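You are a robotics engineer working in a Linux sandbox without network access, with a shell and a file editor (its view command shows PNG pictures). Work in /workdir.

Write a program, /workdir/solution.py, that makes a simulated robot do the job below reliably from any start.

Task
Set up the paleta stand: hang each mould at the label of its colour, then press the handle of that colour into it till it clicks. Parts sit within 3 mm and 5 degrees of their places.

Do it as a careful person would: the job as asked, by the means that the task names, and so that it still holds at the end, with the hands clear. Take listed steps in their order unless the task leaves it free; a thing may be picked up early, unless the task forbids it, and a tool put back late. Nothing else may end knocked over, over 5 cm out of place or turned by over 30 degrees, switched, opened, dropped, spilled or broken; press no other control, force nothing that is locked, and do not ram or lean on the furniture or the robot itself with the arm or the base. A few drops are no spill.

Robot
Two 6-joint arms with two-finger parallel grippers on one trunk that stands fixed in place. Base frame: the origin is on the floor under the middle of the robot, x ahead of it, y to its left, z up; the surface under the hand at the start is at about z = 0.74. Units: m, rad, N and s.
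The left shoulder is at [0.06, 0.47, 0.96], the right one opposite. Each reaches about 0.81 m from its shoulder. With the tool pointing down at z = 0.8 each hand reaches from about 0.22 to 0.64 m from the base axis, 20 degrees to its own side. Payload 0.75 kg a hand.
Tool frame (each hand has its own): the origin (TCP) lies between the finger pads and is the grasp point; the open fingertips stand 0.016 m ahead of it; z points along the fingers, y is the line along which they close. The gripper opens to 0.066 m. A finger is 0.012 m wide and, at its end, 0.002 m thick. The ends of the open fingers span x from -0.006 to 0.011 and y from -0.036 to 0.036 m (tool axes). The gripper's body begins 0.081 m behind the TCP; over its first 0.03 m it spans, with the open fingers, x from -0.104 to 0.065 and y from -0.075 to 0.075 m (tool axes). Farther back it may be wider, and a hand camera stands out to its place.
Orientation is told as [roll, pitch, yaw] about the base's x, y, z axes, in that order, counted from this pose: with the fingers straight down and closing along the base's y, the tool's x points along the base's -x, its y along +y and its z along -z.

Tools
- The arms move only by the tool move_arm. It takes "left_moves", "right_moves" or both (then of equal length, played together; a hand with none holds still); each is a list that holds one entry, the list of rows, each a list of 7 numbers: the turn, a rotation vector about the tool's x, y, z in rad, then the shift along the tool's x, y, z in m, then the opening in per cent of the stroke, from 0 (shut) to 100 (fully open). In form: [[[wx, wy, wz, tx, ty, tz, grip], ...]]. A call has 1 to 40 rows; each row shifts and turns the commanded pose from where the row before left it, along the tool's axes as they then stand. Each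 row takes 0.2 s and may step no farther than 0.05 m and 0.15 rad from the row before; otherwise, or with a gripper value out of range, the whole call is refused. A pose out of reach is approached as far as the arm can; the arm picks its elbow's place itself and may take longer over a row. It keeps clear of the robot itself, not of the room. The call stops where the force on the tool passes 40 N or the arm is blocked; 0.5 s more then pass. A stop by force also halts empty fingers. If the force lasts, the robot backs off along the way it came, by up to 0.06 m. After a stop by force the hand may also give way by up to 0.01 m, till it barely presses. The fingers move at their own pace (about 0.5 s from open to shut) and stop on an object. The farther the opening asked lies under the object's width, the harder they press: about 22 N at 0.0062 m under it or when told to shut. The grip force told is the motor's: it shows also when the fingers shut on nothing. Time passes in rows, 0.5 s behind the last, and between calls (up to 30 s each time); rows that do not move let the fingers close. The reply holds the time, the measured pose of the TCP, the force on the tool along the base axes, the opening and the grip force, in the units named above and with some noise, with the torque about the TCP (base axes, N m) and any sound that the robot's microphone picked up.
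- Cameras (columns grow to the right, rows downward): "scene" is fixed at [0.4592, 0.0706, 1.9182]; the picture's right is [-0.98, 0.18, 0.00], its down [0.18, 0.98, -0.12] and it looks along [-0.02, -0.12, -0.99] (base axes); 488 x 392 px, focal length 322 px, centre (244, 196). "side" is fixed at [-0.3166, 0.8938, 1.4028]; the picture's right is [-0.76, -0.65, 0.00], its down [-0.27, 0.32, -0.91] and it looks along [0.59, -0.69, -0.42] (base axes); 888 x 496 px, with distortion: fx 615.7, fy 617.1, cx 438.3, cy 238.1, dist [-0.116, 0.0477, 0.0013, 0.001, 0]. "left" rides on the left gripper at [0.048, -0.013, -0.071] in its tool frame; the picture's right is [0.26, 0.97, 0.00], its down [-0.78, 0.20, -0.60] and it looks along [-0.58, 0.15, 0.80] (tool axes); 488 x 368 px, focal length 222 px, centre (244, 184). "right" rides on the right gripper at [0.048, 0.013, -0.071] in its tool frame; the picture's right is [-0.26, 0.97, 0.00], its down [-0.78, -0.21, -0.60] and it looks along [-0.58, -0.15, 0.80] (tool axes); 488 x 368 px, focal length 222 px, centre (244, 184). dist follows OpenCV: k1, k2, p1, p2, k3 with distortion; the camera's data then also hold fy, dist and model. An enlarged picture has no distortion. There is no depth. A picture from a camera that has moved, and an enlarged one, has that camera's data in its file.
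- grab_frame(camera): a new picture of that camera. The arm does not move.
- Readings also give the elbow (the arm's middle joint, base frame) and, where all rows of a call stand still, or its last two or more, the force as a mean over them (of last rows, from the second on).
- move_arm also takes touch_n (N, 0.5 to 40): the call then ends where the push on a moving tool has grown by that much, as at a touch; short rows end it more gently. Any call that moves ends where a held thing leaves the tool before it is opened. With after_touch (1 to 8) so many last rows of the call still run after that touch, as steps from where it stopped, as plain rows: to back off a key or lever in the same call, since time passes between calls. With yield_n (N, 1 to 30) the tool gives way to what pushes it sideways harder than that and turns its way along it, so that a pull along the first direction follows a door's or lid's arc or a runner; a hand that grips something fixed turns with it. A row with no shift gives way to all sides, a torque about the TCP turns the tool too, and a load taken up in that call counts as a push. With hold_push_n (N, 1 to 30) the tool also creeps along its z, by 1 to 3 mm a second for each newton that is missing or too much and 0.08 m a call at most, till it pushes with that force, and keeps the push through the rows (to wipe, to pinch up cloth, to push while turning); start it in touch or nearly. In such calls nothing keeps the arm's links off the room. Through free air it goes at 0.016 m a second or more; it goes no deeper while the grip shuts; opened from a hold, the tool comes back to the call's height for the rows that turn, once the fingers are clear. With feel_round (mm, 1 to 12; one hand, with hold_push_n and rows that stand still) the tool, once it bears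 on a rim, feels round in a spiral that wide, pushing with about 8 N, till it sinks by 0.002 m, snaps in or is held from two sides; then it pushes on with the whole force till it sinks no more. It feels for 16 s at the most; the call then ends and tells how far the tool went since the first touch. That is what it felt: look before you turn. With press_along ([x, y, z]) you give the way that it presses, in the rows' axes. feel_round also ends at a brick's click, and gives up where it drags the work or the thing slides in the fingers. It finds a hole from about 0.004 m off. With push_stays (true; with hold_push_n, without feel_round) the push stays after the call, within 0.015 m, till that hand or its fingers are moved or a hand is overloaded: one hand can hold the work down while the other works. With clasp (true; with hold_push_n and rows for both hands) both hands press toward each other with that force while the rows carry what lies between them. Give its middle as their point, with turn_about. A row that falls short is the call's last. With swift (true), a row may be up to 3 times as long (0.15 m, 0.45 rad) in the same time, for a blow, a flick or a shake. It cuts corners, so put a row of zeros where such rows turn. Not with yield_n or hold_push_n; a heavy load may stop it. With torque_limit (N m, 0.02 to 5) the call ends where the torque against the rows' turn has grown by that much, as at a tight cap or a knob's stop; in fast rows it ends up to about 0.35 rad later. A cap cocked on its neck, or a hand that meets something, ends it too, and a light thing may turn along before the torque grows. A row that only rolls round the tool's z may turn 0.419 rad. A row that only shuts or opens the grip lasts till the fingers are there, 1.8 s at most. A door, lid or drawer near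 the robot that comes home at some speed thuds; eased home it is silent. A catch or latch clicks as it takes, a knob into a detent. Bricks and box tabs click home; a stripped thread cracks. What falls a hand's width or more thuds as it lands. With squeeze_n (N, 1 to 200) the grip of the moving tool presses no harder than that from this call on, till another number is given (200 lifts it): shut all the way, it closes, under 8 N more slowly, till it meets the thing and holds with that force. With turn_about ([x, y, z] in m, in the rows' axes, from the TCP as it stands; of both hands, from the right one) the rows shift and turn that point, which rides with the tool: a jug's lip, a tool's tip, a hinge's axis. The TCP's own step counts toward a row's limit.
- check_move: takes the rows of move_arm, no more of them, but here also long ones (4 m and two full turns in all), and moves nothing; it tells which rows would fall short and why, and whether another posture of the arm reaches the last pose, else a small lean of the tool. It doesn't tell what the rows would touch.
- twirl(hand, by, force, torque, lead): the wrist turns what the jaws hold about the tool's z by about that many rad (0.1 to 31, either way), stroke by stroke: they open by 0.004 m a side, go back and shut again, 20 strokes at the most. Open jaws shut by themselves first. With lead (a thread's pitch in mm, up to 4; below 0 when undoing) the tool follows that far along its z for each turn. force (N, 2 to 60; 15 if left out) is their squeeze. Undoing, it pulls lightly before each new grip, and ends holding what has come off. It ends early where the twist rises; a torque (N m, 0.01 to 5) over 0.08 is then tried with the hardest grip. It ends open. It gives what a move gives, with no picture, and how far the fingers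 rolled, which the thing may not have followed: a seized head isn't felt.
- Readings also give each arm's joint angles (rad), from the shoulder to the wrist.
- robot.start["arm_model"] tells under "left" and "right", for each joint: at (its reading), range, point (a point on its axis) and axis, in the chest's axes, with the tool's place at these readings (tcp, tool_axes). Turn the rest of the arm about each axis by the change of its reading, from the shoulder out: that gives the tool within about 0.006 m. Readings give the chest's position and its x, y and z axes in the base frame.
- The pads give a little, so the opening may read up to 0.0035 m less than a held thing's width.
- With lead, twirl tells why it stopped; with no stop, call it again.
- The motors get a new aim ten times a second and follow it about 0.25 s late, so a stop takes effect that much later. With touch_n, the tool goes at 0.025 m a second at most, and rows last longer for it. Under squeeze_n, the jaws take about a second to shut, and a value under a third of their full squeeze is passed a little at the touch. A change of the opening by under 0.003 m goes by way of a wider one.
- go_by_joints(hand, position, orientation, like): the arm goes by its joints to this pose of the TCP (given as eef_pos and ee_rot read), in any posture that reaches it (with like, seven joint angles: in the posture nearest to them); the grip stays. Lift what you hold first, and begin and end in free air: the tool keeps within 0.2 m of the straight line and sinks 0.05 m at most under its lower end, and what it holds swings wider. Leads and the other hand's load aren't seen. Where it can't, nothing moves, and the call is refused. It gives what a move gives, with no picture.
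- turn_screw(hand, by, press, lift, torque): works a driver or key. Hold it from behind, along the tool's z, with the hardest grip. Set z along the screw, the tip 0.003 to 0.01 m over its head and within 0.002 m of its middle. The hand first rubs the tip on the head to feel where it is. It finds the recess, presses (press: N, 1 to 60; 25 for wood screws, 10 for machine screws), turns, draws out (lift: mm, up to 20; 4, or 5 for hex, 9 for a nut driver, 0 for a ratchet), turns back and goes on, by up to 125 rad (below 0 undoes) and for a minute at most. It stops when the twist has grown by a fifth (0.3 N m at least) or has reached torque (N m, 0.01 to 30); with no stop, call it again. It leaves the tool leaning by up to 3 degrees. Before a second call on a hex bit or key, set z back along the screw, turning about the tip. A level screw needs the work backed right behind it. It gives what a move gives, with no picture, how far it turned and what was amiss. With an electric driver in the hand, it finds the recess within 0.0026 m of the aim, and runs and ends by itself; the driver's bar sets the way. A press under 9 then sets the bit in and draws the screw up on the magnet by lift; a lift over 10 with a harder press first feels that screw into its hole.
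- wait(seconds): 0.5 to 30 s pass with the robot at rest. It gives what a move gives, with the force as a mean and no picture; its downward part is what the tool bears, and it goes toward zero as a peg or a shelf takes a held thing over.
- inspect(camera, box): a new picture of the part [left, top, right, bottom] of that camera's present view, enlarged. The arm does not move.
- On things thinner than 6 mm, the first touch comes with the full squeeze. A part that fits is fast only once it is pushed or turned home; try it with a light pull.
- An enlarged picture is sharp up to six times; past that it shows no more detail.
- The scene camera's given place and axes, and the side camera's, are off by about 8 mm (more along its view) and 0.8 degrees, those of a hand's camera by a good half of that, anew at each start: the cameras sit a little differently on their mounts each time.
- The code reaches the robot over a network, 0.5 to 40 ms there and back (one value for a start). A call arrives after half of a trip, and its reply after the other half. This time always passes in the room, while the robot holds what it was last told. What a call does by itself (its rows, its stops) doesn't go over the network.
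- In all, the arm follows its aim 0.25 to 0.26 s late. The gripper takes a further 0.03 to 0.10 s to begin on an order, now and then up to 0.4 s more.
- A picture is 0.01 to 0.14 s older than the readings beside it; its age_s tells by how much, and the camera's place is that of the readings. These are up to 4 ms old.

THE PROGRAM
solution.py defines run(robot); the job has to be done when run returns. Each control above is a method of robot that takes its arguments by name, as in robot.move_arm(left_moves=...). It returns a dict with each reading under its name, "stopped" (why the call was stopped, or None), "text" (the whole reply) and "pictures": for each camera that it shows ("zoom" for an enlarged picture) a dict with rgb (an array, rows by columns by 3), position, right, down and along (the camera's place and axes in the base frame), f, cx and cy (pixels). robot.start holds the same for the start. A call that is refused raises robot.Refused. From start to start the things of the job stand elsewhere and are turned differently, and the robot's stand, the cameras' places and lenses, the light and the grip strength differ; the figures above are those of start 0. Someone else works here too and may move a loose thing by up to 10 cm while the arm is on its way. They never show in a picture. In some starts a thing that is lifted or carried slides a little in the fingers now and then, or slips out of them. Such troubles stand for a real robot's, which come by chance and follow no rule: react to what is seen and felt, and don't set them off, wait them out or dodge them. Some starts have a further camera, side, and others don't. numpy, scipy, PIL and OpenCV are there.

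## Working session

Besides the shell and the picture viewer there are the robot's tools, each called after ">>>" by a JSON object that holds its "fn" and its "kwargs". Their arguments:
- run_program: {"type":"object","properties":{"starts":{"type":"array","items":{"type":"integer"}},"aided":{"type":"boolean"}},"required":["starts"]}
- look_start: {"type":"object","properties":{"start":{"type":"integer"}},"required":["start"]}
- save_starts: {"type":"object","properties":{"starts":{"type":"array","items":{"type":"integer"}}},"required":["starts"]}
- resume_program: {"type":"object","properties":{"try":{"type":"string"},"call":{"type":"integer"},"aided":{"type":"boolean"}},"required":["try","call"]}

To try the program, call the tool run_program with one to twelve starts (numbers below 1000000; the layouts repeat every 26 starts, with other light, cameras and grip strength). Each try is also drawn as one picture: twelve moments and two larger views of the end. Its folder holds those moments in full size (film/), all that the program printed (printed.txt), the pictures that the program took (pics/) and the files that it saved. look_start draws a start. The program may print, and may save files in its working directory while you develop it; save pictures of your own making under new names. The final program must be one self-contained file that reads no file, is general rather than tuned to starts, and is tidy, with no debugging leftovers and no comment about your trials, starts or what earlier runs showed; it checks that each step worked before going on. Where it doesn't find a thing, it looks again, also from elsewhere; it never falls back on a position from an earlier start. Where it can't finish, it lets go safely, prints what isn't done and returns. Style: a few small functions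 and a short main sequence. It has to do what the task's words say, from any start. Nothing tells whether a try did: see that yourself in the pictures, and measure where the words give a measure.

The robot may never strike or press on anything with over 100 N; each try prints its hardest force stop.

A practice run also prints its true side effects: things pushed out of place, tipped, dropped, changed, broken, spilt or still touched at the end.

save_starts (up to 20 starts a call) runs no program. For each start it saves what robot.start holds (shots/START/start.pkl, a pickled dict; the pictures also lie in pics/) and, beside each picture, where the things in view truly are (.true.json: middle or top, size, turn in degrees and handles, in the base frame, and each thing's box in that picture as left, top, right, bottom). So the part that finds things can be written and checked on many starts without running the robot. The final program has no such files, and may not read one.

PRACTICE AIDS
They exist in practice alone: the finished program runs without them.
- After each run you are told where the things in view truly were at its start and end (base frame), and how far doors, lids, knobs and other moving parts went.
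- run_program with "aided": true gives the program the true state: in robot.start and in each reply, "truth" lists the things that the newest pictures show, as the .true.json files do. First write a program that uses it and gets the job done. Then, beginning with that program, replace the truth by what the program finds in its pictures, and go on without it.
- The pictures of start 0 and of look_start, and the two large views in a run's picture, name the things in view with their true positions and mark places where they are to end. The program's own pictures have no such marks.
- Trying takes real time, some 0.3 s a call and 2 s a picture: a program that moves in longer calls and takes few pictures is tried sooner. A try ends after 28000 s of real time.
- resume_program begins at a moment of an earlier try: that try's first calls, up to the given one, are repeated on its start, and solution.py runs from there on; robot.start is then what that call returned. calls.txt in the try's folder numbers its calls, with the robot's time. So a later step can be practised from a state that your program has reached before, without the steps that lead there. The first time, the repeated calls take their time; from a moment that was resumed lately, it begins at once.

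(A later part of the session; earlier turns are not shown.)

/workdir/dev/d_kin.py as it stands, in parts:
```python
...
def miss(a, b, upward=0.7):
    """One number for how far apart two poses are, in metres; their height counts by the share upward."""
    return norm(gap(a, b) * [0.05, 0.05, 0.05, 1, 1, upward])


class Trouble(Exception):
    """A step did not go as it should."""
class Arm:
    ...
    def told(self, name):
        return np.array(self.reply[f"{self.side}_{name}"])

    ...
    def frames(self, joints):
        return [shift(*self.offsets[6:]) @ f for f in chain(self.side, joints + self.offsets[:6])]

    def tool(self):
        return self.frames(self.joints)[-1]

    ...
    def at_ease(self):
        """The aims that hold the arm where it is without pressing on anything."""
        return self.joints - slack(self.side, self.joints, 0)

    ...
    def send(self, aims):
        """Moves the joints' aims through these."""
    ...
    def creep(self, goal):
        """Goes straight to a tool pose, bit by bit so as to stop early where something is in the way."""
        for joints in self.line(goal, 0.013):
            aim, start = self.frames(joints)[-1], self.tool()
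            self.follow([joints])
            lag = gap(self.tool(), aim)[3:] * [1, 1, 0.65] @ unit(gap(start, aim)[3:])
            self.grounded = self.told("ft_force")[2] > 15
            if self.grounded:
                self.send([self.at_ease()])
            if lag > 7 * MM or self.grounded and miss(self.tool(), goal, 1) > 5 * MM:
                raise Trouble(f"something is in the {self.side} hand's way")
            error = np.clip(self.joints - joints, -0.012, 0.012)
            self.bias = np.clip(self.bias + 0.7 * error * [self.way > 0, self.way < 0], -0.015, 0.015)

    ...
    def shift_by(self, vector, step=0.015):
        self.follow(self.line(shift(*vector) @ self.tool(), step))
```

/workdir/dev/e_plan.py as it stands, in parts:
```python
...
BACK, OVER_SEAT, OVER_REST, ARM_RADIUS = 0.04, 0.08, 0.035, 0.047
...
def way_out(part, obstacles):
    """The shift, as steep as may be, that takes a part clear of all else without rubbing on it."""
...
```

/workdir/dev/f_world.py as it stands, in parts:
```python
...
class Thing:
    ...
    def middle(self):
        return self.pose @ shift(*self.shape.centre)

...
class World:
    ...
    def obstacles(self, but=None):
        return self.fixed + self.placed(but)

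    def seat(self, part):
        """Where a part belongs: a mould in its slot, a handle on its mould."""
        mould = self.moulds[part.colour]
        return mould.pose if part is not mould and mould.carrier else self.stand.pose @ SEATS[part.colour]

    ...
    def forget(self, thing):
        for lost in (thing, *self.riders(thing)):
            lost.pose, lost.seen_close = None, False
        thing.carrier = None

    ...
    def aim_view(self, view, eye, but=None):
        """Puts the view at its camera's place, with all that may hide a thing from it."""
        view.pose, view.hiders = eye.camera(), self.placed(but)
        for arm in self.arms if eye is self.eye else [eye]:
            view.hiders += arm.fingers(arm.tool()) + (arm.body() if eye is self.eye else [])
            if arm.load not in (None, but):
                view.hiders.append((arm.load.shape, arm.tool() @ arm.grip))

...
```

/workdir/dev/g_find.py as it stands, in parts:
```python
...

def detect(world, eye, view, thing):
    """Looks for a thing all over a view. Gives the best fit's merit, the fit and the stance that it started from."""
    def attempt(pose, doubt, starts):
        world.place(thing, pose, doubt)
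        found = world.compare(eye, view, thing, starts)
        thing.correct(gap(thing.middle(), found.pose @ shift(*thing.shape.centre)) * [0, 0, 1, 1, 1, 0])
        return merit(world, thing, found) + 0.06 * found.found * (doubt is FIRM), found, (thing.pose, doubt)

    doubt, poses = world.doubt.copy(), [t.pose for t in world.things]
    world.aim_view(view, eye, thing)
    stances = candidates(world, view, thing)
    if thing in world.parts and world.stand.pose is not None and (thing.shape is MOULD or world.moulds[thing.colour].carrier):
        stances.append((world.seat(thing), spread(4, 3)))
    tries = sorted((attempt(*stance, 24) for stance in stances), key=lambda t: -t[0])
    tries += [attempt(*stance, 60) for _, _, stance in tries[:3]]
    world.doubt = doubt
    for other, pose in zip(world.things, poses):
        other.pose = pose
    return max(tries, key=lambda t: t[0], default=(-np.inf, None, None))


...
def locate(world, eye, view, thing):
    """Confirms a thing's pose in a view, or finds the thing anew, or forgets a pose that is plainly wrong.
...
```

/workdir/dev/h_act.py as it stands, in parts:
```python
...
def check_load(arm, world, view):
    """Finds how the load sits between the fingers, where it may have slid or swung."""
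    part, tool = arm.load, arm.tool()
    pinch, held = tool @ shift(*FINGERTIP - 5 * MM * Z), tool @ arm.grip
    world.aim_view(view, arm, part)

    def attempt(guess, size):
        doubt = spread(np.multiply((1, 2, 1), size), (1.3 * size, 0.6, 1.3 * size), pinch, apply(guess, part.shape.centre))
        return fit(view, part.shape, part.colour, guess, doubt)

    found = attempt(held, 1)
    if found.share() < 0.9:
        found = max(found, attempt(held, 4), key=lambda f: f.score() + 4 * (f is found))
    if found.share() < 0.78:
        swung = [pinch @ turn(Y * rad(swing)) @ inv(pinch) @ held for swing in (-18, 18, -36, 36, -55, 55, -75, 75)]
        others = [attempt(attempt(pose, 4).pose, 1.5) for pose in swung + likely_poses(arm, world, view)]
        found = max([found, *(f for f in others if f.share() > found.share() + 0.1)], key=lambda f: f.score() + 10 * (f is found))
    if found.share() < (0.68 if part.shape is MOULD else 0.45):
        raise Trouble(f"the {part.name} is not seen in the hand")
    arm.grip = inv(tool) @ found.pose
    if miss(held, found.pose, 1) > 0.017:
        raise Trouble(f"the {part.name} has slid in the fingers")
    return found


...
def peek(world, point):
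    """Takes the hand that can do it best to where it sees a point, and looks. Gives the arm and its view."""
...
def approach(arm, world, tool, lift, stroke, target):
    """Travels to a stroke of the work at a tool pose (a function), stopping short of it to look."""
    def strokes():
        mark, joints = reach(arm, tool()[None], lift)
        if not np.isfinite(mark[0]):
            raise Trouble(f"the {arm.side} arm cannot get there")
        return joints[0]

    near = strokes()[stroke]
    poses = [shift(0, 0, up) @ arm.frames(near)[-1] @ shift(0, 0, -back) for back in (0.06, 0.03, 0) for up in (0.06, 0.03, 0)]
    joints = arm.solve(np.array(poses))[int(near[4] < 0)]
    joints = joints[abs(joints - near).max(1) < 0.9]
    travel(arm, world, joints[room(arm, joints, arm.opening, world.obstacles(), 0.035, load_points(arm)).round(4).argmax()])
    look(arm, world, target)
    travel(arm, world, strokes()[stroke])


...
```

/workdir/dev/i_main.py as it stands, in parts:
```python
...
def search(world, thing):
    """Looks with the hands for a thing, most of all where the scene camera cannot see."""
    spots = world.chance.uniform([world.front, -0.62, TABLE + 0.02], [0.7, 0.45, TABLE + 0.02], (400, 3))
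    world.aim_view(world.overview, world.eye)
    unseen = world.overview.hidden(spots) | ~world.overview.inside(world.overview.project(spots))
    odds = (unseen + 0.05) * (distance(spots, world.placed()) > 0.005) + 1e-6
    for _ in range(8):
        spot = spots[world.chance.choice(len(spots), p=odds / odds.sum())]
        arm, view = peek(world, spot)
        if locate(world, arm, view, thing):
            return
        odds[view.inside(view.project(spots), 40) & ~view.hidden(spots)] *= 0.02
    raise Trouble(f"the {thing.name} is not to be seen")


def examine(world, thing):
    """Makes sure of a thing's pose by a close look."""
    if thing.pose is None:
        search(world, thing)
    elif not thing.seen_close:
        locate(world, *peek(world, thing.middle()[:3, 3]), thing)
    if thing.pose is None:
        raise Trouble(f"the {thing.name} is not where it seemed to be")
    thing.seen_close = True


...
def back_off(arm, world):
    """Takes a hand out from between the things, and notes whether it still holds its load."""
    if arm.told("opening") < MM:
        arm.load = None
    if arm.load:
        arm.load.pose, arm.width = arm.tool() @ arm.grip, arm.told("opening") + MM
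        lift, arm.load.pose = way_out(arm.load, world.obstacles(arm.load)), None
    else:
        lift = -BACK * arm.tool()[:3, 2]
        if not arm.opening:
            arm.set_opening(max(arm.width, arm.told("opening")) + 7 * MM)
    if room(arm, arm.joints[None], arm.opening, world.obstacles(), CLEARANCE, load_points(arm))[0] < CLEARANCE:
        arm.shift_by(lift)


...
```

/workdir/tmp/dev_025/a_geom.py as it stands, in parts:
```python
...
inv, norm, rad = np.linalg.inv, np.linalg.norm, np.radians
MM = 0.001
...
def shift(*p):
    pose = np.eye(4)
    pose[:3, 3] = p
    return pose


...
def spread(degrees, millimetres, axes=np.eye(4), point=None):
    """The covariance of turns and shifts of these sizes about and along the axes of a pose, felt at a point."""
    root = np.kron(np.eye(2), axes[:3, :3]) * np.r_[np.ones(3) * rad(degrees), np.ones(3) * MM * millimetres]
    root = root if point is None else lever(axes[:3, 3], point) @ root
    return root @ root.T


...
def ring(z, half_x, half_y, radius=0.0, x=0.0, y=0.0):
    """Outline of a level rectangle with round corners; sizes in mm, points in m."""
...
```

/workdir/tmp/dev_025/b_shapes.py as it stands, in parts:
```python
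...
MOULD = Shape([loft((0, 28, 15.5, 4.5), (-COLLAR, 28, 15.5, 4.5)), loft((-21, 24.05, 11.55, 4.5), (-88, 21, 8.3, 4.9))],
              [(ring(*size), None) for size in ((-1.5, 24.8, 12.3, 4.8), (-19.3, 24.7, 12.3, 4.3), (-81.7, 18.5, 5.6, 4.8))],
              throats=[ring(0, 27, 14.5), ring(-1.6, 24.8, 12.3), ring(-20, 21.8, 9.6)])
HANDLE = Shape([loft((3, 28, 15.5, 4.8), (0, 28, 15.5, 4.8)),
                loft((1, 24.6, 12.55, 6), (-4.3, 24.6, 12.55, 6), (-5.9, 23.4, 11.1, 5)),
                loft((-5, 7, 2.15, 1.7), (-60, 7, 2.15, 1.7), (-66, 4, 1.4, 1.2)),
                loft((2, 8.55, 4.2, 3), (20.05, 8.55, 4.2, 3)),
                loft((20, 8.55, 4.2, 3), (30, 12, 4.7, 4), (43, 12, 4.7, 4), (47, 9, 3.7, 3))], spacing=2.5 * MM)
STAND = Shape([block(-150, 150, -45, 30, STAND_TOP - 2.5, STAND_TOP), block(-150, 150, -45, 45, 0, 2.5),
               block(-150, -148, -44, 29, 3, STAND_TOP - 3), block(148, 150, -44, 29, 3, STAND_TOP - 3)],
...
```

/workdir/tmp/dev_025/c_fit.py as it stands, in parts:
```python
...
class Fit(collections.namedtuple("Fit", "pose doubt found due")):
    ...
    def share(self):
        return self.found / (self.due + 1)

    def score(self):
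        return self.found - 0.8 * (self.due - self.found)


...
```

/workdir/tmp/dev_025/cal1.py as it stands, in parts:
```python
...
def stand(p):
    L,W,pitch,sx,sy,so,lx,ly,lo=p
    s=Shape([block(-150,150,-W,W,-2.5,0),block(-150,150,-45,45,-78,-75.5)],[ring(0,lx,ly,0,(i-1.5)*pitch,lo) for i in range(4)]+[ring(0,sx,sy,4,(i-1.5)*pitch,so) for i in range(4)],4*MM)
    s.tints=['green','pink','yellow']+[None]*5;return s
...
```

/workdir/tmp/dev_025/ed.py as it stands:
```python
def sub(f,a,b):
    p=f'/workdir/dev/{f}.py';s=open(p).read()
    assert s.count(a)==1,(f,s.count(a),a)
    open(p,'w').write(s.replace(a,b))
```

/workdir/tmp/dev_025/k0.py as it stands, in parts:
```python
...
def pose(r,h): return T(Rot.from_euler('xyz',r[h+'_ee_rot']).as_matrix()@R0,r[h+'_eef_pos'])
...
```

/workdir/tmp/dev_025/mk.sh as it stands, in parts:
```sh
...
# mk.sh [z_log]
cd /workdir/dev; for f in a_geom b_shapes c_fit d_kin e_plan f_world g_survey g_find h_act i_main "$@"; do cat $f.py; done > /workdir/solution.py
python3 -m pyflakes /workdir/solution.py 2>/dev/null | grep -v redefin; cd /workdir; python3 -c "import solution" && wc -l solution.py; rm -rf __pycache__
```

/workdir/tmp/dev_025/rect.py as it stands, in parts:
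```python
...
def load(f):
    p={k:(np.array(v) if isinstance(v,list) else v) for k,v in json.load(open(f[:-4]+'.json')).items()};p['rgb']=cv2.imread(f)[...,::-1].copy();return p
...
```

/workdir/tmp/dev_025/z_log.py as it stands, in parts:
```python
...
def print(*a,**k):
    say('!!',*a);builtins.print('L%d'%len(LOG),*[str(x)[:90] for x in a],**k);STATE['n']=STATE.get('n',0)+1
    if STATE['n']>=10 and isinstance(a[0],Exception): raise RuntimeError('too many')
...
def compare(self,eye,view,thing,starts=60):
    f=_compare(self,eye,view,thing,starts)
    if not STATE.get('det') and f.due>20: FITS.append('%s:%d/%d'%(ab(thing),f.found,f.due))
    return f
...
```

```bash
cd /workdir/dev; python3 - <<'EOF'
from ed import sub
sub('b_shapes','''(47, 9, 3.7, 3))], spacing=2.5 * MM)''','''(47, 9, 3.7, 3))],
               [(ring(47, 9, 3.7, 3), None)], 2.5 * MM)''')
sub('h_act','''        found = max([found, *(f for f in others if f.share() > found.share() + 0.1)], key=lambda f: f.score() + 10 * (f is found))
''','''        better = [f for f in others if f.share() > np.clip(0.8, found.share() + 0.1, found.share() + 0.3)]
        found = max([found, *better], key=lambda f: f.score() + 10 * (f is found) - 150 * miss(held, f.pose, 1))
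''')
sub('i_main','''        arm.load.pose, arm.width = arm.tool() @ arm.grip, arm.told("opening") + MM
        lift, arm.load.pose = way_out(arm.load, world.obstacles(arm.load)), None
''','''        part, arm.width = arm.load, arm.told("opening") + MM
        part.pose = arm.tool() @ arm.grip
        over_seat = world.stand.pose is not None and norm((world.seat(part) - part.pose)[:2, 3]) < 0.03
        lift = Z * max(world.seat(part)[2, 3] + OVER_SEAT - part.pose[2, 3], 0.01) if over_seat else way_out(part, world.obstacles(part))
        part.pose = None
''')
sub('g_find','''    if thing in world.parts and world.stand.pose is not None and (thing.shape is MOULD or world.moulds[thing.colour].carrier):
        stances.append((world.seat(thing), spread(4, 3)))
''','''    if seat_open:
        stances.append((world.seat(thing), spread(4, 3)))
''')
sub('g_find','''    doubt, poses = world.doubt.copy(), [t.pose for t in world.things]
    world.aim_view(view, eye, thing)
''','''    doubt, poses = world.doubt.copy(), [t.pose for t in world.things]
    seat_open = may_be_seated(world, eye, view, thing)
    world.aim_view(view, eye, thing)
''')
sub('g_find','''def detect(world, eye, view, thing):
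''','''def may_be_seated(world, eye, view, thing):
    """Whether a part could be in its seat; for a handle, whether a hand sees that something covers its mould's mouth."""
    if thing not in world.parts or world.stand.pose is None:
        return False
    mould = world.moulds[thing.colour]
    if thing is mould or thing.carrier:
        return True
    pose, thing.pose = thing.pose, None
    covered = eye in world.arms and mould.carrier and world.compare(eye, view, mould).share() < 0.85
    thing.pose = pose
    return covered


def detect(world, eye, view, thing):
''')
sub('i_main','''    """Looks with the hands for a thing, most of all where the scene camera cannot see."""
''','''    """Looks with the hands for a thing: a handle first on its mould, then most of all where the scene camera cannot see."""
    if thing.shape is HANDLE and world.moulds[thing.colour].carrier:
        if locate(world, *peek(world, world.seat(thing)[:3, 3]), thing):
            return
''')
sub('i_main','''    elif not thing.seen_close:
        locate(world, *peek(world, thing.middle()[:3, 3]), thing)
    if thing.pose is None:
        raise Trouble(f"the {thing.name} is not where it seemed to be")
    thing.seen_close = True
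''','''    elif not thing.seen_close and not any(thing.pose is not None and locate(world, *peek(world, thing.middle()[:3, 3]), thing)
                                          for _ in range(2)):
        world.forget(thing)
        raise Trouble(f"the {thing.name} is not where it seemed to be")
    thing.seen_close = True
''')
sub('h_act','''    poses = [shift(0, 0, up) @ arm.frames(near)[-1] @ shift(0, 0, -back) for back in (0.06, 0.03, 0) for up in (0.06, 0.03, 0)]
''','''    gaps = (0, 0.015, 0.03, 0.06) if arm.load else (0.06, 0.03, 0)
    poses = [shift(0, 0, up) @ arm.frames(near)[-1] @ shift(0, 0, -back) for back in gaps for up in gaps]
''')
sub('d_kin','''[2] > 15
            if self.grounded:
                self.send([self.at_ease()])
''','''[2] > 12
            if self.grounded:
                self.shift_by(2 * MM * Z)
''')
EOF
cat e_plan.py; cat z_log.py
```

```text
# ---------------------------------------------------------------- planning

def hand_points():
    """Points on the shut gripper, the way each goes as it opens, and the room each needs."""
    finger = np.vstack([skin(FINGER[0], 7 * MM), skin(FINGER[1], 18 * MM)])
    body = np.vstack([skin(solid, 32 * MM) for solid in GRIPPER_BODY])
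    points = np.vstack([finger, finger * [1, -1, 1], body])
    opens = np.outer(np.repeat([0.5, -0.5, 0], [len(finger), len(finger), len(body)]), Y)
    return points, opens, 0.05 * norm(points - FINGERTIP, axis=1)


HAND_POINTS, HAND_OPENS, HAND_ROOM = hand_points()
PART_POINTS = {shape: np.vstack([skin(solid, 12 * MM) for solid in shape.solids]) for shape in (MOULD, HANDLE)}
WAYS_ROUND = (np.eye(4), turn(Z * np.pi))
BACK, OVER_SEAT, OVER_REST, ARM_RADIUS = 0.04, 0.08, 0.035, 0.047


def distance(points, obstacles, far=0.06):
    """Each point's distance from the nearest obstacle (shape, pose), up to far."""
    flat = points.reshape(-1, 3)
    least, (x, y, z) = np.full(len(flat), far), flat.T.copy()
    for shape, pose in obstacles:
        corners = apply(pose, shape.corners)
        low, high = corners.min(0) - far, corners.max(0) + far
        near = np.flatnonzero((z < high[2]) & (x > low[0]) & (x < high[0]) & (y > low[1]) & (y < high[1]))
        if len(near):
            least[near] = np.minimum(least[near], shape.distance(apply(inv(pose), flat[near])))
    return least.reshape(points.shape[:-1])


def room(arm, joints, opening, obstacles, far, load=np.zeros((0, 3))):
    """How far the hand, the forearm and a load (points in the tool's frame) stay clear, for each row of joints."""
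    frames = arm.frames(joints)
    elbow, wrist, tool = frames[2][:, None, :3, 3], frames[3][:, None, :3, 3], frames[-1]
    spine = np.concatenate([wrist + (elbow - wrist) * np.arange(0, 1, 0.12)[:, None],
                            wrist + tool[:, None, :3, 2] * [[0.03], [0.06]]], axis=1)
    hand = apply(tool, HAND_POINTS + HAND_OPENS * np.reshape(opening, (-1, 1, 1)))
    return np.min([(distance(points, obstacles, far + np.max(size)) - size).min(1, initial=far)
                   for points, size in ((hand, HAND_ROOM), (spine, ARM_RADIUS), (apply(tool, load), 0))], 0)


Grasps = collections.namedtuple("Grasps", "poses widths marks")


def grasps(shape, pinches):
    """Tool poses in a part's frame that pinch it, with the width between the fingers and a mark for each."""
    rows = []
    for point, across, width, mark, bites in pinches:
        ahead = Z if across is not Z else X
        for angle, flip, bite in itertools.product(rad(np.arange(-180, 180, 7.5)), (1, -1), bites):
            along = -ahead * np.cos(angle) + np.cross(across, ahead) * np.sin(angle)
            pose = frame(np.cross(flip * across, along), flip * across, along, np.array(point) * MM)
            rows.append((pose @ shift(*(Z * bite * MM - FINGERTIP)), width * MM, mark + 0.25 * min(bite, 9)))
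    poses, widths, marks = map(np.array, zip(*rows))
    hand = HAND_POINTS + HAND_OPENS * np.minimum(widths + 10 * MM, OPEN)[:, None, None]
    backed = np.array([apply(poses @ shift(0, 0, -back), hand) for back in (0, 0.012, 0.025)])
    free = (distance(backed, [(shape, np.eye(4))], 0.01) - HAND_ROOM / 2).min((0, 2)) > 1.5 * MM
    return Grasps(poses[free], widths[free], marks[free])


GRASPS = {
    MOULD: grasps(MOULD, [((0, 0, -11), X, 56, 0, (0, 3, 6, 9)), ((0, 0, -11), Y, 31, 0, (6,)),
                          ((15, 0, -11), Y, 31, 0, (6,)), ((-15, 0, -11), Y, 31, 0, (6,)),
                          ((0, 0, -50), X, 46, -1, (3,)), ((0, 0, -50), Y, 21, -1, (3,))]),
    HANDLE: grasps(HANDLE, [((0, 0, 36), X, 24, 0, (3, 5, 7, 10)), ((0, 0, 35), Y, 9.4, 0, (5, 10)),
                            ((0, 0, -26), X, 14, -1.5, (3, 6)), ((0, 0, -26), Y, 4.3, -2, (6,)),
                            ((0, 0, -48), X, 14, -3, (3,)), ((0, 0, -48), Y, 4.3, -3.5, (6,)),
                            ((0, 0, 0), X, 56, -2.5, (3,)), ((0, 0, 0), Y, 31, -3, (3,)),
                            ((19, 0, -1.5), Z, 9, -3, (4,)), ((-19, 0, -1.5), Z, 9, -3, (4,)),
                            *(((0, 0, z), apply(turn(Z * rad(skew)), X), width, -5, (5,))
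                              for z, width in ((36, 24), (-26, 14), (-44, 14)) for skew in (-22, 22))]),
}


def lying(shape, axis, degrees):
    """The shape's pose when it lies on the table under the origin, tipped about its x or y axis."""
    pose = turn(axis * rad(degrees))
    return shift(*-apply(pose, shape.centre)[:2], TABLE - apply(pose, shape.corners)[:, 2].min()) @ pose


RESTS = {MOULD: [lying(MOULD, X, 83.8), lying(MOULD, Y, 84)],
         HANDLE: [lying(HANDLE, X, 105), lying(HANDLE, Y, 111), lying(HANDLE, Y, 68)]}


def way_out(part, obstacles):
    """The shift, as steep as may be, that takes a part clear of all else without rubbing on it."""
    points = apply(part.pose, PART_POINTS[part.shape])
    best, lengths = (-np.inf, Z * 0.1), np.arange(0, 0.121, 0.005)
    in_a_hole = part.pose[2, 2] > 0.9 and distance(points, obstacles).min() < -7 * MM
    for rise, bearing in [(90, 0), *itertools.product(() if in_a_hole else (70, 45, 20), range(0, 360, 30))]:
        way = apply(turn(Z * rad(bearing)) @ turn(-Y * rad(rise)), X)
        moved = points + way * lengths[:, None, None]
        clear = distance(moved, obstacles).min(1)
        free = distance(moved + Z * 0.06, obstacles).min(1) > 0.012
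        for end in np.flatnonzero((clear > 0.012) & free & (lengths >= OVER_REST))[:1]:
            rubbing = np.minimum(clear[:end] - np.minimum(clear[0], 0) - 0.1 * lengths[:end], 0).min()
            best = max(best, (rubbing + rise * 0.07 * MM, way * lengths[end]), key=lambda item: item[0])
    return best[1]


def reach(arm, tools, lift):
    """A mark for how easily the arm comes along its fingers to each tool pose and shifts it by lift; and the joints."""
    joints = arm.solve(np.stack([tools @ shift(0, 0, -BACK), tools @ shift(0, 0, -BACK / 2), tools,
                                 shift(*lift / 2) @ tools, shift(*lift) @ tools], axis=1))
    with np.errstate(invalid="ignore"):
        wrist = abs(joints[..., 4]).min(2)
        spare = np.minimum(joints - LIMITS[0] - [0, 0, 0.2, 0, 0, 0], LIMITS[1] - joints).min((2, 3))
        marks = 8 * np.minimum(wrist - 0.5, 0) + 12 * np.minimum(spare - 0.25, 0) + 100 * np.minimum(spare - 0.045, 0)
        marks += 20 * np.minimum(outreach(joints).min(2) - 0.2, 0)
        smooth = (wrist > 0.25) & (abs(np.diff(joints, axis=2)).max((2, 3)) < 0.7)
        marks[~(smooth & (spare > 0) & (outreach(joints).min(2) > LEAST_OUTREACH))] = -np.inf
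    bend, each = marks.argmax(0), np.arange(len(tools))
    return marks[bend, each], joints[bend, each]


def rate(arm, tools, openings, lift, obstacles, marks=0):
    """Adds to the marks how safely the arm works at each of these tool poses (-inf: not at all)."""
    marks, clear = marks + np.zeros(len(tools)), np.full(len(tools), 5.0)
    able = np.flatnonzero(np.isfinite(marks))
    ease, joints = reach(arm, tools[able], lift)
    marks[able] += ease
    for stroke in (2, 0, 1, 3, 4):
        left = np.isfinite(ease) & (clear[able] > -1.5)
        if left.any():
            k = able[left]
            clear[k] = np.minimum(clear[k], room(arm, joints[left, stroke], openings[k].clip(0, OPEN), obstacles, 5 * MM) / MM)
    return np.where(clear > -1.5, marks + 0.7 * (clear - 5) + 4 * np.minimum(clear - 1.5, 0), -np.inf)


def sight_mark(arm, tools):
    """The camera sees best when it looks down."""
    return -3 * np.maximum(np.arccos(-(tools @ arm.mount)[:, 2, 2].clip(-1, 1)) - 0.9, 0)


def rate_pick(arm, part, held, obstacles):
    tools = part.pose @ held.poses
    return rate(arm, tools, held.widths + 9 * MM, way_out(part, obstacles), obstacles, sight_mark(arm, tools) / 2)


def rate_seat(arm, world, part, held):
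    """The marks of these grasps for putting the part on its seat, one way round and the other."""
    by_top = apply(held.poses, FINGERTIP)[:, 2] > (-0.025 if part.shape is MOULD else 0.015)
    marks = []
    for way in WAYS_ROUND:
        tools = world.seat(part) @ way @ held.poses
        own = np.where(by_top, held.marks - np.arccos(-tools[:, 2, 2].clip(-1, 1)) + sight_mark(arm, tools), -np.inf)
        marks.append(rate(arm, tools, held.widths + 6 * MM, Z * OVER_SEAT, world.obstacles(part), own))
    return np.array(marks)


def rest_places(world, part, stances, around, count=12000):
    """Free places to lay a part down, anywhere or near a given one, and the number of the stance in each."""
    spots = world.chance.uniform([world.front, -0.6, -np.pi], [0.7, 0.45, np.pi], (count, 3))
    if around is not None:
        spots[::3, :2] = world.chance.normal(around[:2, 3], 0.04, spots[::3, :2].shape)
    numbers = world.chance.integers(len(stances), size=count)
    places = spin(2, spots[:, 2]) @ stances[numbers]
    places[:, :2, 3] += spots[:, :2]
    points = apply(places, PART_POINTS[part.shape][::4])
    points[..., 2] = TABLE + 0.015
    free = (distance(points, world.obstacles(part)[1:], 0.02).min(1) > 0.018) & world.on_table(points, 0.025).all(1)
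    return places[free], numbers[free]


def off_table(held, stances):
    """For each stance and grasp, whether the hand stays off the table."""
    hands = apply(stances[:, None] @ held.poses, HAND_POINTS + HAND_OPENS * held.widths[:, None, None])
    return (hands[..., 2] - HAND_ROOM).min(2) > TABLE - 2 * MM


def both_ways(stances):
    return np.array([stance @ way for stance in stances for way in WAYS_ROUND])


def tilted_rests(shape, held):
    """The lowest stances in which a part in an awkward grasp can be put on the table, to tip over by itself."""
    stances = both_ways([lying(shape, axis, degrees) for axis in (X, Y) for degrees in range(0, 181, 10)])
    free = off_table(held, shift(0, 0, -4 * MM) @ stances)[:, 0]
    return stances[np.argsort(apply(stances, shape.centre)[:, 2] - free)[:3]]


def draw_grasps(world, held, marks, stances, numbers):
    """For each of these stances (by number) a grasp that keeps the hand off the table, drawn by its mark."""
    odds = np.exp(marks / 3) * off_table(held, stances) + 1e-30
    drawn = np.zeros(len(numbers), int)
    for number, row in enumerate(odds):
        drawn[numbers == number] = world.chance.choice(len(row), (numbers == number).sum(), p=row / row.sum())
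    return drawn, np.where(odds[numbers, drawn] > 2e-30, marks[drawn], -np.inf)


def best_rest(arm, world, part, held, marks, stances):
    """Where the arm best lays the part down, to be taken from there to its seat: mark, grasp's number, place."""
    usual, obstacles, best = GRASPS[part.shape], world.obstacles(part), (-np.inf, 0, None)
    onward = {other: rate_seat(other, world, part, usual).max(0) for other in world.arms}
    for effort in range(12):
        places, numbers = rest_places(world, part, stances, best[2] if best[0] > -30 else None)
        k, total = draw_grasps(world, held, marks, stances, numbers)
        total = rate(arm, places @ held.poses[k], held.widths[k] + 6 * MM, Z * OVER_REST, obstacles, total)
        after = -40 - 20 * norm(places[:, :2, 3] - [0.4, 0], axis=1)
        for other, _ in itertools.product(world.arms, range(2)):
            j, then = draw_grasps(world, usual, onward[other], stances, numbers)
            then[total + then < best[0]] = -np.inf
            tools = places @ usual.poses[j]
            then = np.where(np.isfinite(total), then + sight_mark(other, tools) / 2, -np.inf)
            after = np.maximum(after, rate(other, tools, usual.widths[j] + 9 * MM, Z * OVER_REST, obstacles, then))
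        n = (total + after).argmax()
        best = max(best, (total[n] + after[n], k[n], places[n]), key=lambda item: item[0])
        if best[0] > marks.max() - 2 * effort:
            break
    return best


Plan = collections.namedtuple("Plan", "mark arm grasp width rest pick_mark")


def plan(world, part, direct=True):
    """The best way to take the part toward its seat: straight there, or by a place where it is laid down."""
    usual, plans = GRASPS[part.shape], []
    picks = {arm: rate_pick(arm, part, usual, world.obstacles(part)) for arm in world.arms}
    for arm, marks in picks.items():
        total = marks + rate_seat(arm, world, part, usual).max(0) - (0 if direct else np.inf)
        k = total.argmax()
        plans.append(Plan(total[k], arm, usual.poses[k], usual.widths[k], None, marks[k]))
    for arm, marks in sorted(picks.items(), key=lambda item: -item[1].max()):
        if marks.max() - 5 > max(way.mark for way in plans):
            mark, k, rest = best_rest(arm, world, part, usual, marks + usual.marks, both_ways(RESTS[part.shape]))
            plans.append(Plan(mark - 6, arm, usual.poses[k], usual.widths[k], rest, marks[k]))
    return max(plans, key=lambda way: way.mark)


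import pickle,time,traceback,sys,builtins
np.set_printoptions(precision=1,suppress=True,linewidth=200)
def dg(v): return np.r_[np.degrees(v[:3]),v[3:]*1000].round(1)
LOG=[];TXT=[];STATE={}
def say(*a): TXT.append(' '.join(map(str,a)))
def print(*a,**k):
    say('!!',*a);builtins.print('L%d'%len(LOG),*[str(x)[:90] for x in a],**k);STATE['n']=STATE.get('n',0)+1
    if STATE['n']>=10 and isinstance(a[0],Exception): raise RuntimeError('too many')
def ab(t): return ''.join(w[0] for w in t.name.split()) if ' ' in t.name else t.name[:2]
FITS=[]
_compare=World.compare
def compare(self,eye,view,thing,starts=60):
    f=_compare(self,eye,view,thing,starts)
    if not STATE.get('det') and f.due>20: FITS.append('%s:%d/%d'%(ab(thing),f.found,f.due))
    return f
World.compare=compare
_detect=detect
def detect(world,eye,view,thing):
    STATE['det']=1
    try: r=_detect(world,eye,view,thing)
    finally: STATE['det']=0
    FITS.append('[%s %s]'%(ab(thing),'%d/%d m%d'%(r[1].found,r[1].due,r[0]) if r[1] else '-'));return r
_check=check_load
def check_load(arm,world,view):
    g=arm.grip;f=_check(arm,world,view);FITS.append('load:%d/%d d%s'%(f.found,f.due,dg(gap(g,inv(arm.tool())@f.pose))));return f
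def rel(world,arm,truth):
    T={t['name']:t for t in truth};out=''
    p=arm.load or world.task
    if p.shape not in PART_POINTS or world.stand.pose is None: return ''
    t=T.get(p.name.replace(' ',' paleta '));s=T.get('paleta stand')
    P=arm.tool()@arm.grip if arm.load else p.pose
    if t is None or P is None: return ''
    c=apply(P,p.shape.centre);e=(c-t['centre'])*1000
    out='E%s tilt %.0f/%.0f'%(e.round(0),np.degrees(np.arccos(np.clip(P[2,2],-1,1))),t['tilt'])
    if s is not None and arm.load: out+=' rel%s'%(e-(world.stand.middle()[:3,3]-s['centre'])*1000).round(0)
    return out
def snapshot(world,pic,pose,arm=None,truth=None):
    LOG.append(dict(truth=truth,pic={**pic,'rgb':cv2.imencode('.jpg',pic['rgb'],[1,97,cv2.IMWRITE_JPEG_SAMPLING_FACTOR,cv2.IMWRITE_JPEG_SAMPLING_FACTOR_444])[1]},cam=pose,poses={t.name:t.pose for t in world.things},doubt=world.doubt.astype('f4'),table=(world.front,world.right),
      side=arm and arm.side,tool=arm and arm.tool(),load=arm and arm.load and arm.load.name,grip=arm and arm.grip,opening=arm and float(arm.told('opening')),joints=arm and arm.joints,offsets=arm and arm.offsets.copy(),mount=arm and arm.mount))
_look=look
def look(arm,world,target=None,picture=None):
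    if len(LOG)>260: raise RuntimeError('too long')
    reply={} if picture else arm.robot.grab_frame(camera=arm.side);p=picture or reply['pictures'][arm.side];before=arm.tool();t0=time.process_time();FITS.clear()
    try: return _look(arm,world,target,p)
    finally:
        snapshot(world,p,arm.camera(),arm,reply.get("truth"))
        say('L%d'%(len(LOG)-1),arm.side[0],'t%.0f'%arm.reply['time_s'],'d',dg(gap(before,arm.tool())),*FITS,rel(world,arm,reply.get('truth',[])),'%.1fs'%(time.process_time()-t0));FITS.clear()
_overview=overview
def overview(robot,p): STATE['ov']=_overview(robot,p);return STATE['ov']
_survey=survey
def survey(world):
    FITS.clear();_survey(world);snapshot(world,STATE['ov'],world.eye.pose);say('L%d'%(len(LOG)-1),'SURVEY',*FITS);FITS.clear()
_examine=examine
def examine(world,thing):
    try: _examine(world,thing)
    finally:
        if FITS: say('  examined',ab(thing),*FITS);FITS.clear()
_follow=Arm.follow
def follow(self,path):
    q0=self.joints
    try: _follow(self,path)
    finally:
        e=gap(self.frames(path[-1])[-1],self.tool())
        say('     mv %s %3.0f err'%(self.side[0],1000*norm(gap(self.frames(q0)[-1],self.tool())[3:])),dg(e),'q',np.round(self.joints,2).tolist() if abs(q0-self.joints).max()>.3 else '','F',self.told('ft_force'),'o%.1f'%(self.told('opening')*1000),*[l[:150] for l in self.reply['text'].split('\n') if not l.startswith(('left','right','chest','time','head','stops so'))])
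Arm.follow=follow
def desc(G,wd): return 'w%d p%d'%(wd*1000,np.degrees(np.arccos(np.clip(-G[2,2],-1,1))))+('^' if G[2,0]>0 else 'v')
_pick=pick
def pick(world,part,way):
    s='%s %s%.0f %s%s'%(ab(part),way.arm.side[0],way.mark,desc(way.grasp,way.width),'' if way.rest is None else '>');say('## pick',s,part.middle()[:3,3]*1000);STATE.setdefault('steps',[]).append(s.split()[0]+s.split()[1]+s[-1].strip('^v'))
    _pick(world,part,way)
def wrap(name):
    f=globals()[name]
    def g(*a,**k):
        say('##',name);return f(*a,**k)
    globals()[name]=g
for n in ('hang','press','lay_down','let_go','recover','peek'): wrap(n)
_run=run
def run(robot):
    t0=time.time()
    try: _run(robot)
    except Exception: say(traceback.format_exc());builtins.print(traceback.format_exc()[-300:])
    builtins.print(' '.join(STATE.get('steps',[])),'| looks',len(LOG),'cpu %.0f real %.0f'%(time.process_time(),time.time()-t0))
    open('log.txt','w').write('\n'.join(TXT));pickle.dump(LOG,open('log.pkl','wb'))
```

```bash
cd /workdir; ls; ls tries 2>/dev/null | tail -30; cat dev/lg.sh; cat dev/par.sh; cat dev/t_det.py; cat dev/rw.py
```

```text
dev
pics
runs
shots
solution.py
start0
tmp
#!/bin/bash
# lg.sh run from to [nomv]
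f=$(ls -d /workdir/runs/*$1)/log.txt
awk -v a=$2 -v b=$3 '/^L[0-9]+ /{n=substr($1,2)+0} n>=a && n<=b' $f | { if [ -n "$4" ]; then grep -v "^     mv"; else cat; fi; } | sed -E 's/ +/ /g; s/\[ /[/g; s/ \]/]/g; s/-0\. /0 /g; s/\. / /g; s/\.\]/]/g; s/ 0\.[0-9]s$//; s/head pan, tilt: [^]]*]//; s/stops so far: [0-9]*, the hardest at [0-9]* N//; s/the force on the tool passed its limit/F/' | cut -c1-${W:-190}
#!/bin/bash
# par.sh script args... : splits args over two processes
export OMP_NUM_THREADS=1 OPENBLAS_NUM_THREADS=1
s=$1; shift; a=("$@"); h=$(( (${#a[@]}+1)/2 ))
python3 $s "${a[@]:0:$h}" > /workdir/tmp/o1 2>&1 & python3 $s "${a[@]:$h}" > /workdir/tmp/o2 2>&1; wait; cat /workdir/tmp/o1 /workdir/tmp/o2
from lib import use
use('a_geom','b_shapes','c_fit','d_kin','e_plan','f_world','g_survey','g_find','truth','dbg')
class Rb: pass
files={int(f[-12:-10])%26:f for f in glob.glob('/workdir/runs/01[456]*/scene.pkl')}
_accept=World.accept;F={}
def accept(self,eye,thing,found): F[thing]=found,k;_accept(self,eye,thing,found)
World.accept=accept
for s in map(int,sys.argv[1:]):
    d=pickle.load(open(files[s],'rb'));rb=Rb();rb.start=pickle.load(open(f'/workdir/shots/{s}/start.pkl','rb'));rb.start['pictures']['scene']=d['scene']
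    w=World(rb);v=View(d['scene']);w.set_table(*table_edges(v));t0=time.time();out=[]
    for a,sg in zip(w.arms,(1,-1)): a.joints=np.array([0.7*sg,-1,2.05,0,2,0])
    tr={thing_of(w,t['name']):t for t in d['truth']};F.clear()
    for k in range(2):
      for t in w.things:
        if t.pose is None: locate(w,w.eye,v,t)
    for t in w.things:
        n=''.join(x[0] for x in t.name.split()) if ' ' in t.name else t.name[:2]
        if t.pose is None: out.append(n+':NONE');continue
        f,k=F[t];o='%s%s:%.2f'%(n,'*'*k,f.found/(f.due+1e-9))
        if t in tr and t is not w.leaflet:
            e=(t.middle()[:3,3]-tr[t]['centre'])*1000
            if t is w.stand: e0=e*[1,1,0]
            e=e-e0;tl=np.degrees(np.arccos(t.pose[2,2]))
            if norm(e[:2])>12 or abs(e[2])>7 or abs(tl-tr[t]['tilt'])>9: o+='(%d %d %d t%d/%d)'%(*e,tl,tr[t]['tilt'])
        if f.found<.8*f.due or len(o)>7: out.append(o)
    print(s,'%.0fs'%(time.time()-t0),' '.join(out),flush=True)
    pickle.dump({'eye':w.eye.pose,'table':table_edges(View(d['scene'],w.eye.pose)),**{t.name:t.pose for t in w.things}},open(f'/workdir/tmp/det{s}.pkl','wb'))
    v.hiders=[];v.pose=w.eye.pose;im=draw(v,w.placed());cv2.imwrite(f'/workdir/tmp/det{s}.png',im[...,::-1])
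from lib import use
use('a_geom','b_shapes','c_fit','d_kin','e_plan','f_world','g_survey','g_find','h_act','i_main','dbg')
class Rb: pass
def loadlog(run): return pickle.load(open(sorted(glob.glob(f'/workdir/runs/*{run}/log.pkl'))[-1],'rb'))
def picture(r): return {**r['pic'],'rgb':cv2.imdecode(r['pic']['rgb'],1)}
def restore(L,n):
    rb=Rb();rb.start=pickle.load(open('/workdir/shots/0/start.pkl','rb'));w=World(rb);r=L[n]
    w.set_table(*r['table']);w.doubt=r['doubt'].astype(float)
    for t in w.things: t.pose=r['poses'][t.name]
    if w.stand.pose is not None:
      for p in w.parts:
        if p.pose is not None and norm(p.pose[:3,3]-(w.stand.pose@SEATS[p.colour])[:3,3])<.004: p.carrier=w.stand
    for a in w.arms:
        q=[x for x in L[:n+1] if x['side']==a.side][-1]
        a.offsets,a.mount,a.grip,a.joints=q['offsets'].copy(),q['mount'],q['grip'],q['joints']
        a.reply=dict(a.reply);a.reply[a.side+'_opening']=q['opening'];a.opening=q['opening'];a.width=q['opening']+.001;a.looked_from=a.joints
        if q is r: a.load=next((t for t in w.things if t.name==r['load']),None);arm=a
        else: a.joints=PARKED[a.side]
    w.eye.pose=[x for x in L[:n+1] if x['side'] is None][-1]['cam']
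    return w,(arm if r['side'] else w.eye),View(picture(r),r['cam'])
```

```bash
cd /workdir; grep -h "examined" runs/02[356]*/log.txt | python3 -c "
import sys,re
n=0
for l in sys.stdin:
    n+=1
    t=l.split()[1]
    m=re.findall(r'(?<![\[ ]\w\w )\b'+t+r':(\d+)/(\d+)',l)
    best=max([int(a)/int(b) for a,b in m],default=0)
    if best<0.7: print(l.strip()[:150])
print(n)
"; cd dev; ./par.sh t_det.py $(seq 0 25)
```

```text
examined st st:435/460
examined pm pm:86/90
examined gh gh:61/61
examined st st:251/255
examined gm gm:86/89
examined st st:393/395
examined gm gm:90/91
examined pm pm:89/90
examined gh gh:115/128
examined ph ph:126/128
examined wh wh:64/64
examined wm wm:89/89
examined gh gh:61/66
examined yh [yh 76/81 m73]
examined wh wh:126/129
examined pm pm:89/89
examined ph ph:127/132
examined wm wm:89/90
examined gh gh:121/121
examined wh [wh 68/102 m37]
examined wh wh:65/65
examined gm gm:89/89
examined yh yh:129/129
examined ym ym:13/78 ym:24/83 [ym 124/145 m111]
examined pm pm:91/91
examined gh gh:129/130
examined ph ph:128/129
examined gm gm:91/92
examined gh gh:128/128
examined ph ph:121/122
examined pm pm:88/89
examined st st:425/452
examined gm gm:89/89
examined ym ym:92/92
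examined gh gh:57/60
examined gm gm:89/89
examined ph ph:119/128
examined gm gm:86/90
examined pm pm:92/92
examined ph ph:129/129
examined pm pm:88/89
examined gh gh:115/127
examined ph ph:125/128
examined yh yh:116/126
examined pm [pm 31/48 m15]
examined pm [pm 3/27 m-19]
examined pm [pm 52/108 m4]
examined pm [pm 0/0 m-3]
examined pm [pm 0/0 m-3]
examined pm [pm 0/0 m-3]
examined pm [pm 31/84 m-14]
examined ph ph:106/123
examined wh [wh 71/91 m51]
examined wh wh:0/128 wh:0/128 [wh -]
examined wh [wh 85/85 m81]
examined gm gm:89/91
examined ph ph:14/68 ph:46/71 [ph 53/54 m39]
examined gh [gh 117/128 m113]
examined pm pm:91/91
examined gh gh:81/81
examined wh wh:121/125
examined ph ph:125/127
examined pm pm:88/89
examined gh gh:123/127
examined yh yh:96/102
examined pm pm:89/90
examined wm [wm 13/13 m11]
examined gh [gh 111/116 m110]
examined wh [wh 110/110 m113]
examined wm wm:32/131 wm:39/132 [wm 64/69 m58]
examined wm wm:11/85 wm:8/85 [wm 60/62 m59]
examined pm pm:88/89
examined gh gh:124/128
examined ph ph:123/124
examined st st:422/457
examined pm pm:86/89
examined gh gh:61/61
examined gh [gh 22/35 m10]
examined yh yh:58/64
examined gh gh:124/130
examined gh gh:126/128
examined ph ph:127/129
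examined pm pm:88/89
examined gh gh:112/126
examined ph ph:125/128
examined yh yh:118/126
examined st st:384/432
examined wm wm:89/89
examined gh gh:68/70
examined wm wm:88/89
examined pm pm:87/89
examined gh gh:125/126
examined ph ph:127/128
examined ym ym:93/93
examined pm pm:89/89
examined gh gh:128/128
examined ph ph:108/108
examined pm pm:90/90
examined gh gh:125/125
examined wh wh:63/64
examined pm pm:89/89
examined gh gh:63/64
examined st st:385/414
examined gm gm:87/89
examined yh yh:63/66
examined wh wh:112/129
examined gm gm:89/89
examined gh gh:124/126
examined ph ph:115/115
examined yh yh:131/132
examined ph ph:130/130
examined gh gh:22/35 gh:39/57 [gh 37/54 m20]
120
0 28s 
1 25s st:0.79 gh:0.87(4 6 19 t1/5)
2 24s 
3 29s ho:0.77 gh:0.91(2 20 35 t23/105)
4 27s ph:0.98(-5 2 9 t106/105)
5 25s wh:1.00(5 -1 18 t1/2)
6 24s st:0.78 ho:0.74
7 27s gh:0.93(9 23 35 t4/105)
8 24s yh:0.94(-1 -2 -3 t79/90)
9 26s 
10 30s gh:0.87(-6 0 9 t1/12)
11 26s ho:0.75 wh:0.95(2 0 -2 t77/90)
12 25s st:0.79 yh:0.91(-3 1 2 t102/90)
13 27s 
14 23s ho:0.75
15 24s st:0.69
16 24s 
17 27s gh:0.94(-3 1 9 t100/105) ph:0.97(0 -1 -4 t78/105)
18 26s 
19 26s pm:0.94(-2 1 -11 t87/90) wh:1.00(0 2 11 t89/90)
20 26s ph:1.00(-1 -5 -7 t90/92) wh:0.98(0 -3 -8 t83/82)
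21 23s 
22 24s 
23 28s 
24 24s ho:0.77
25 25s ym:1.00(1 0 -11 t85/90) gh:0.92(-5 6 8 t81/105)
```

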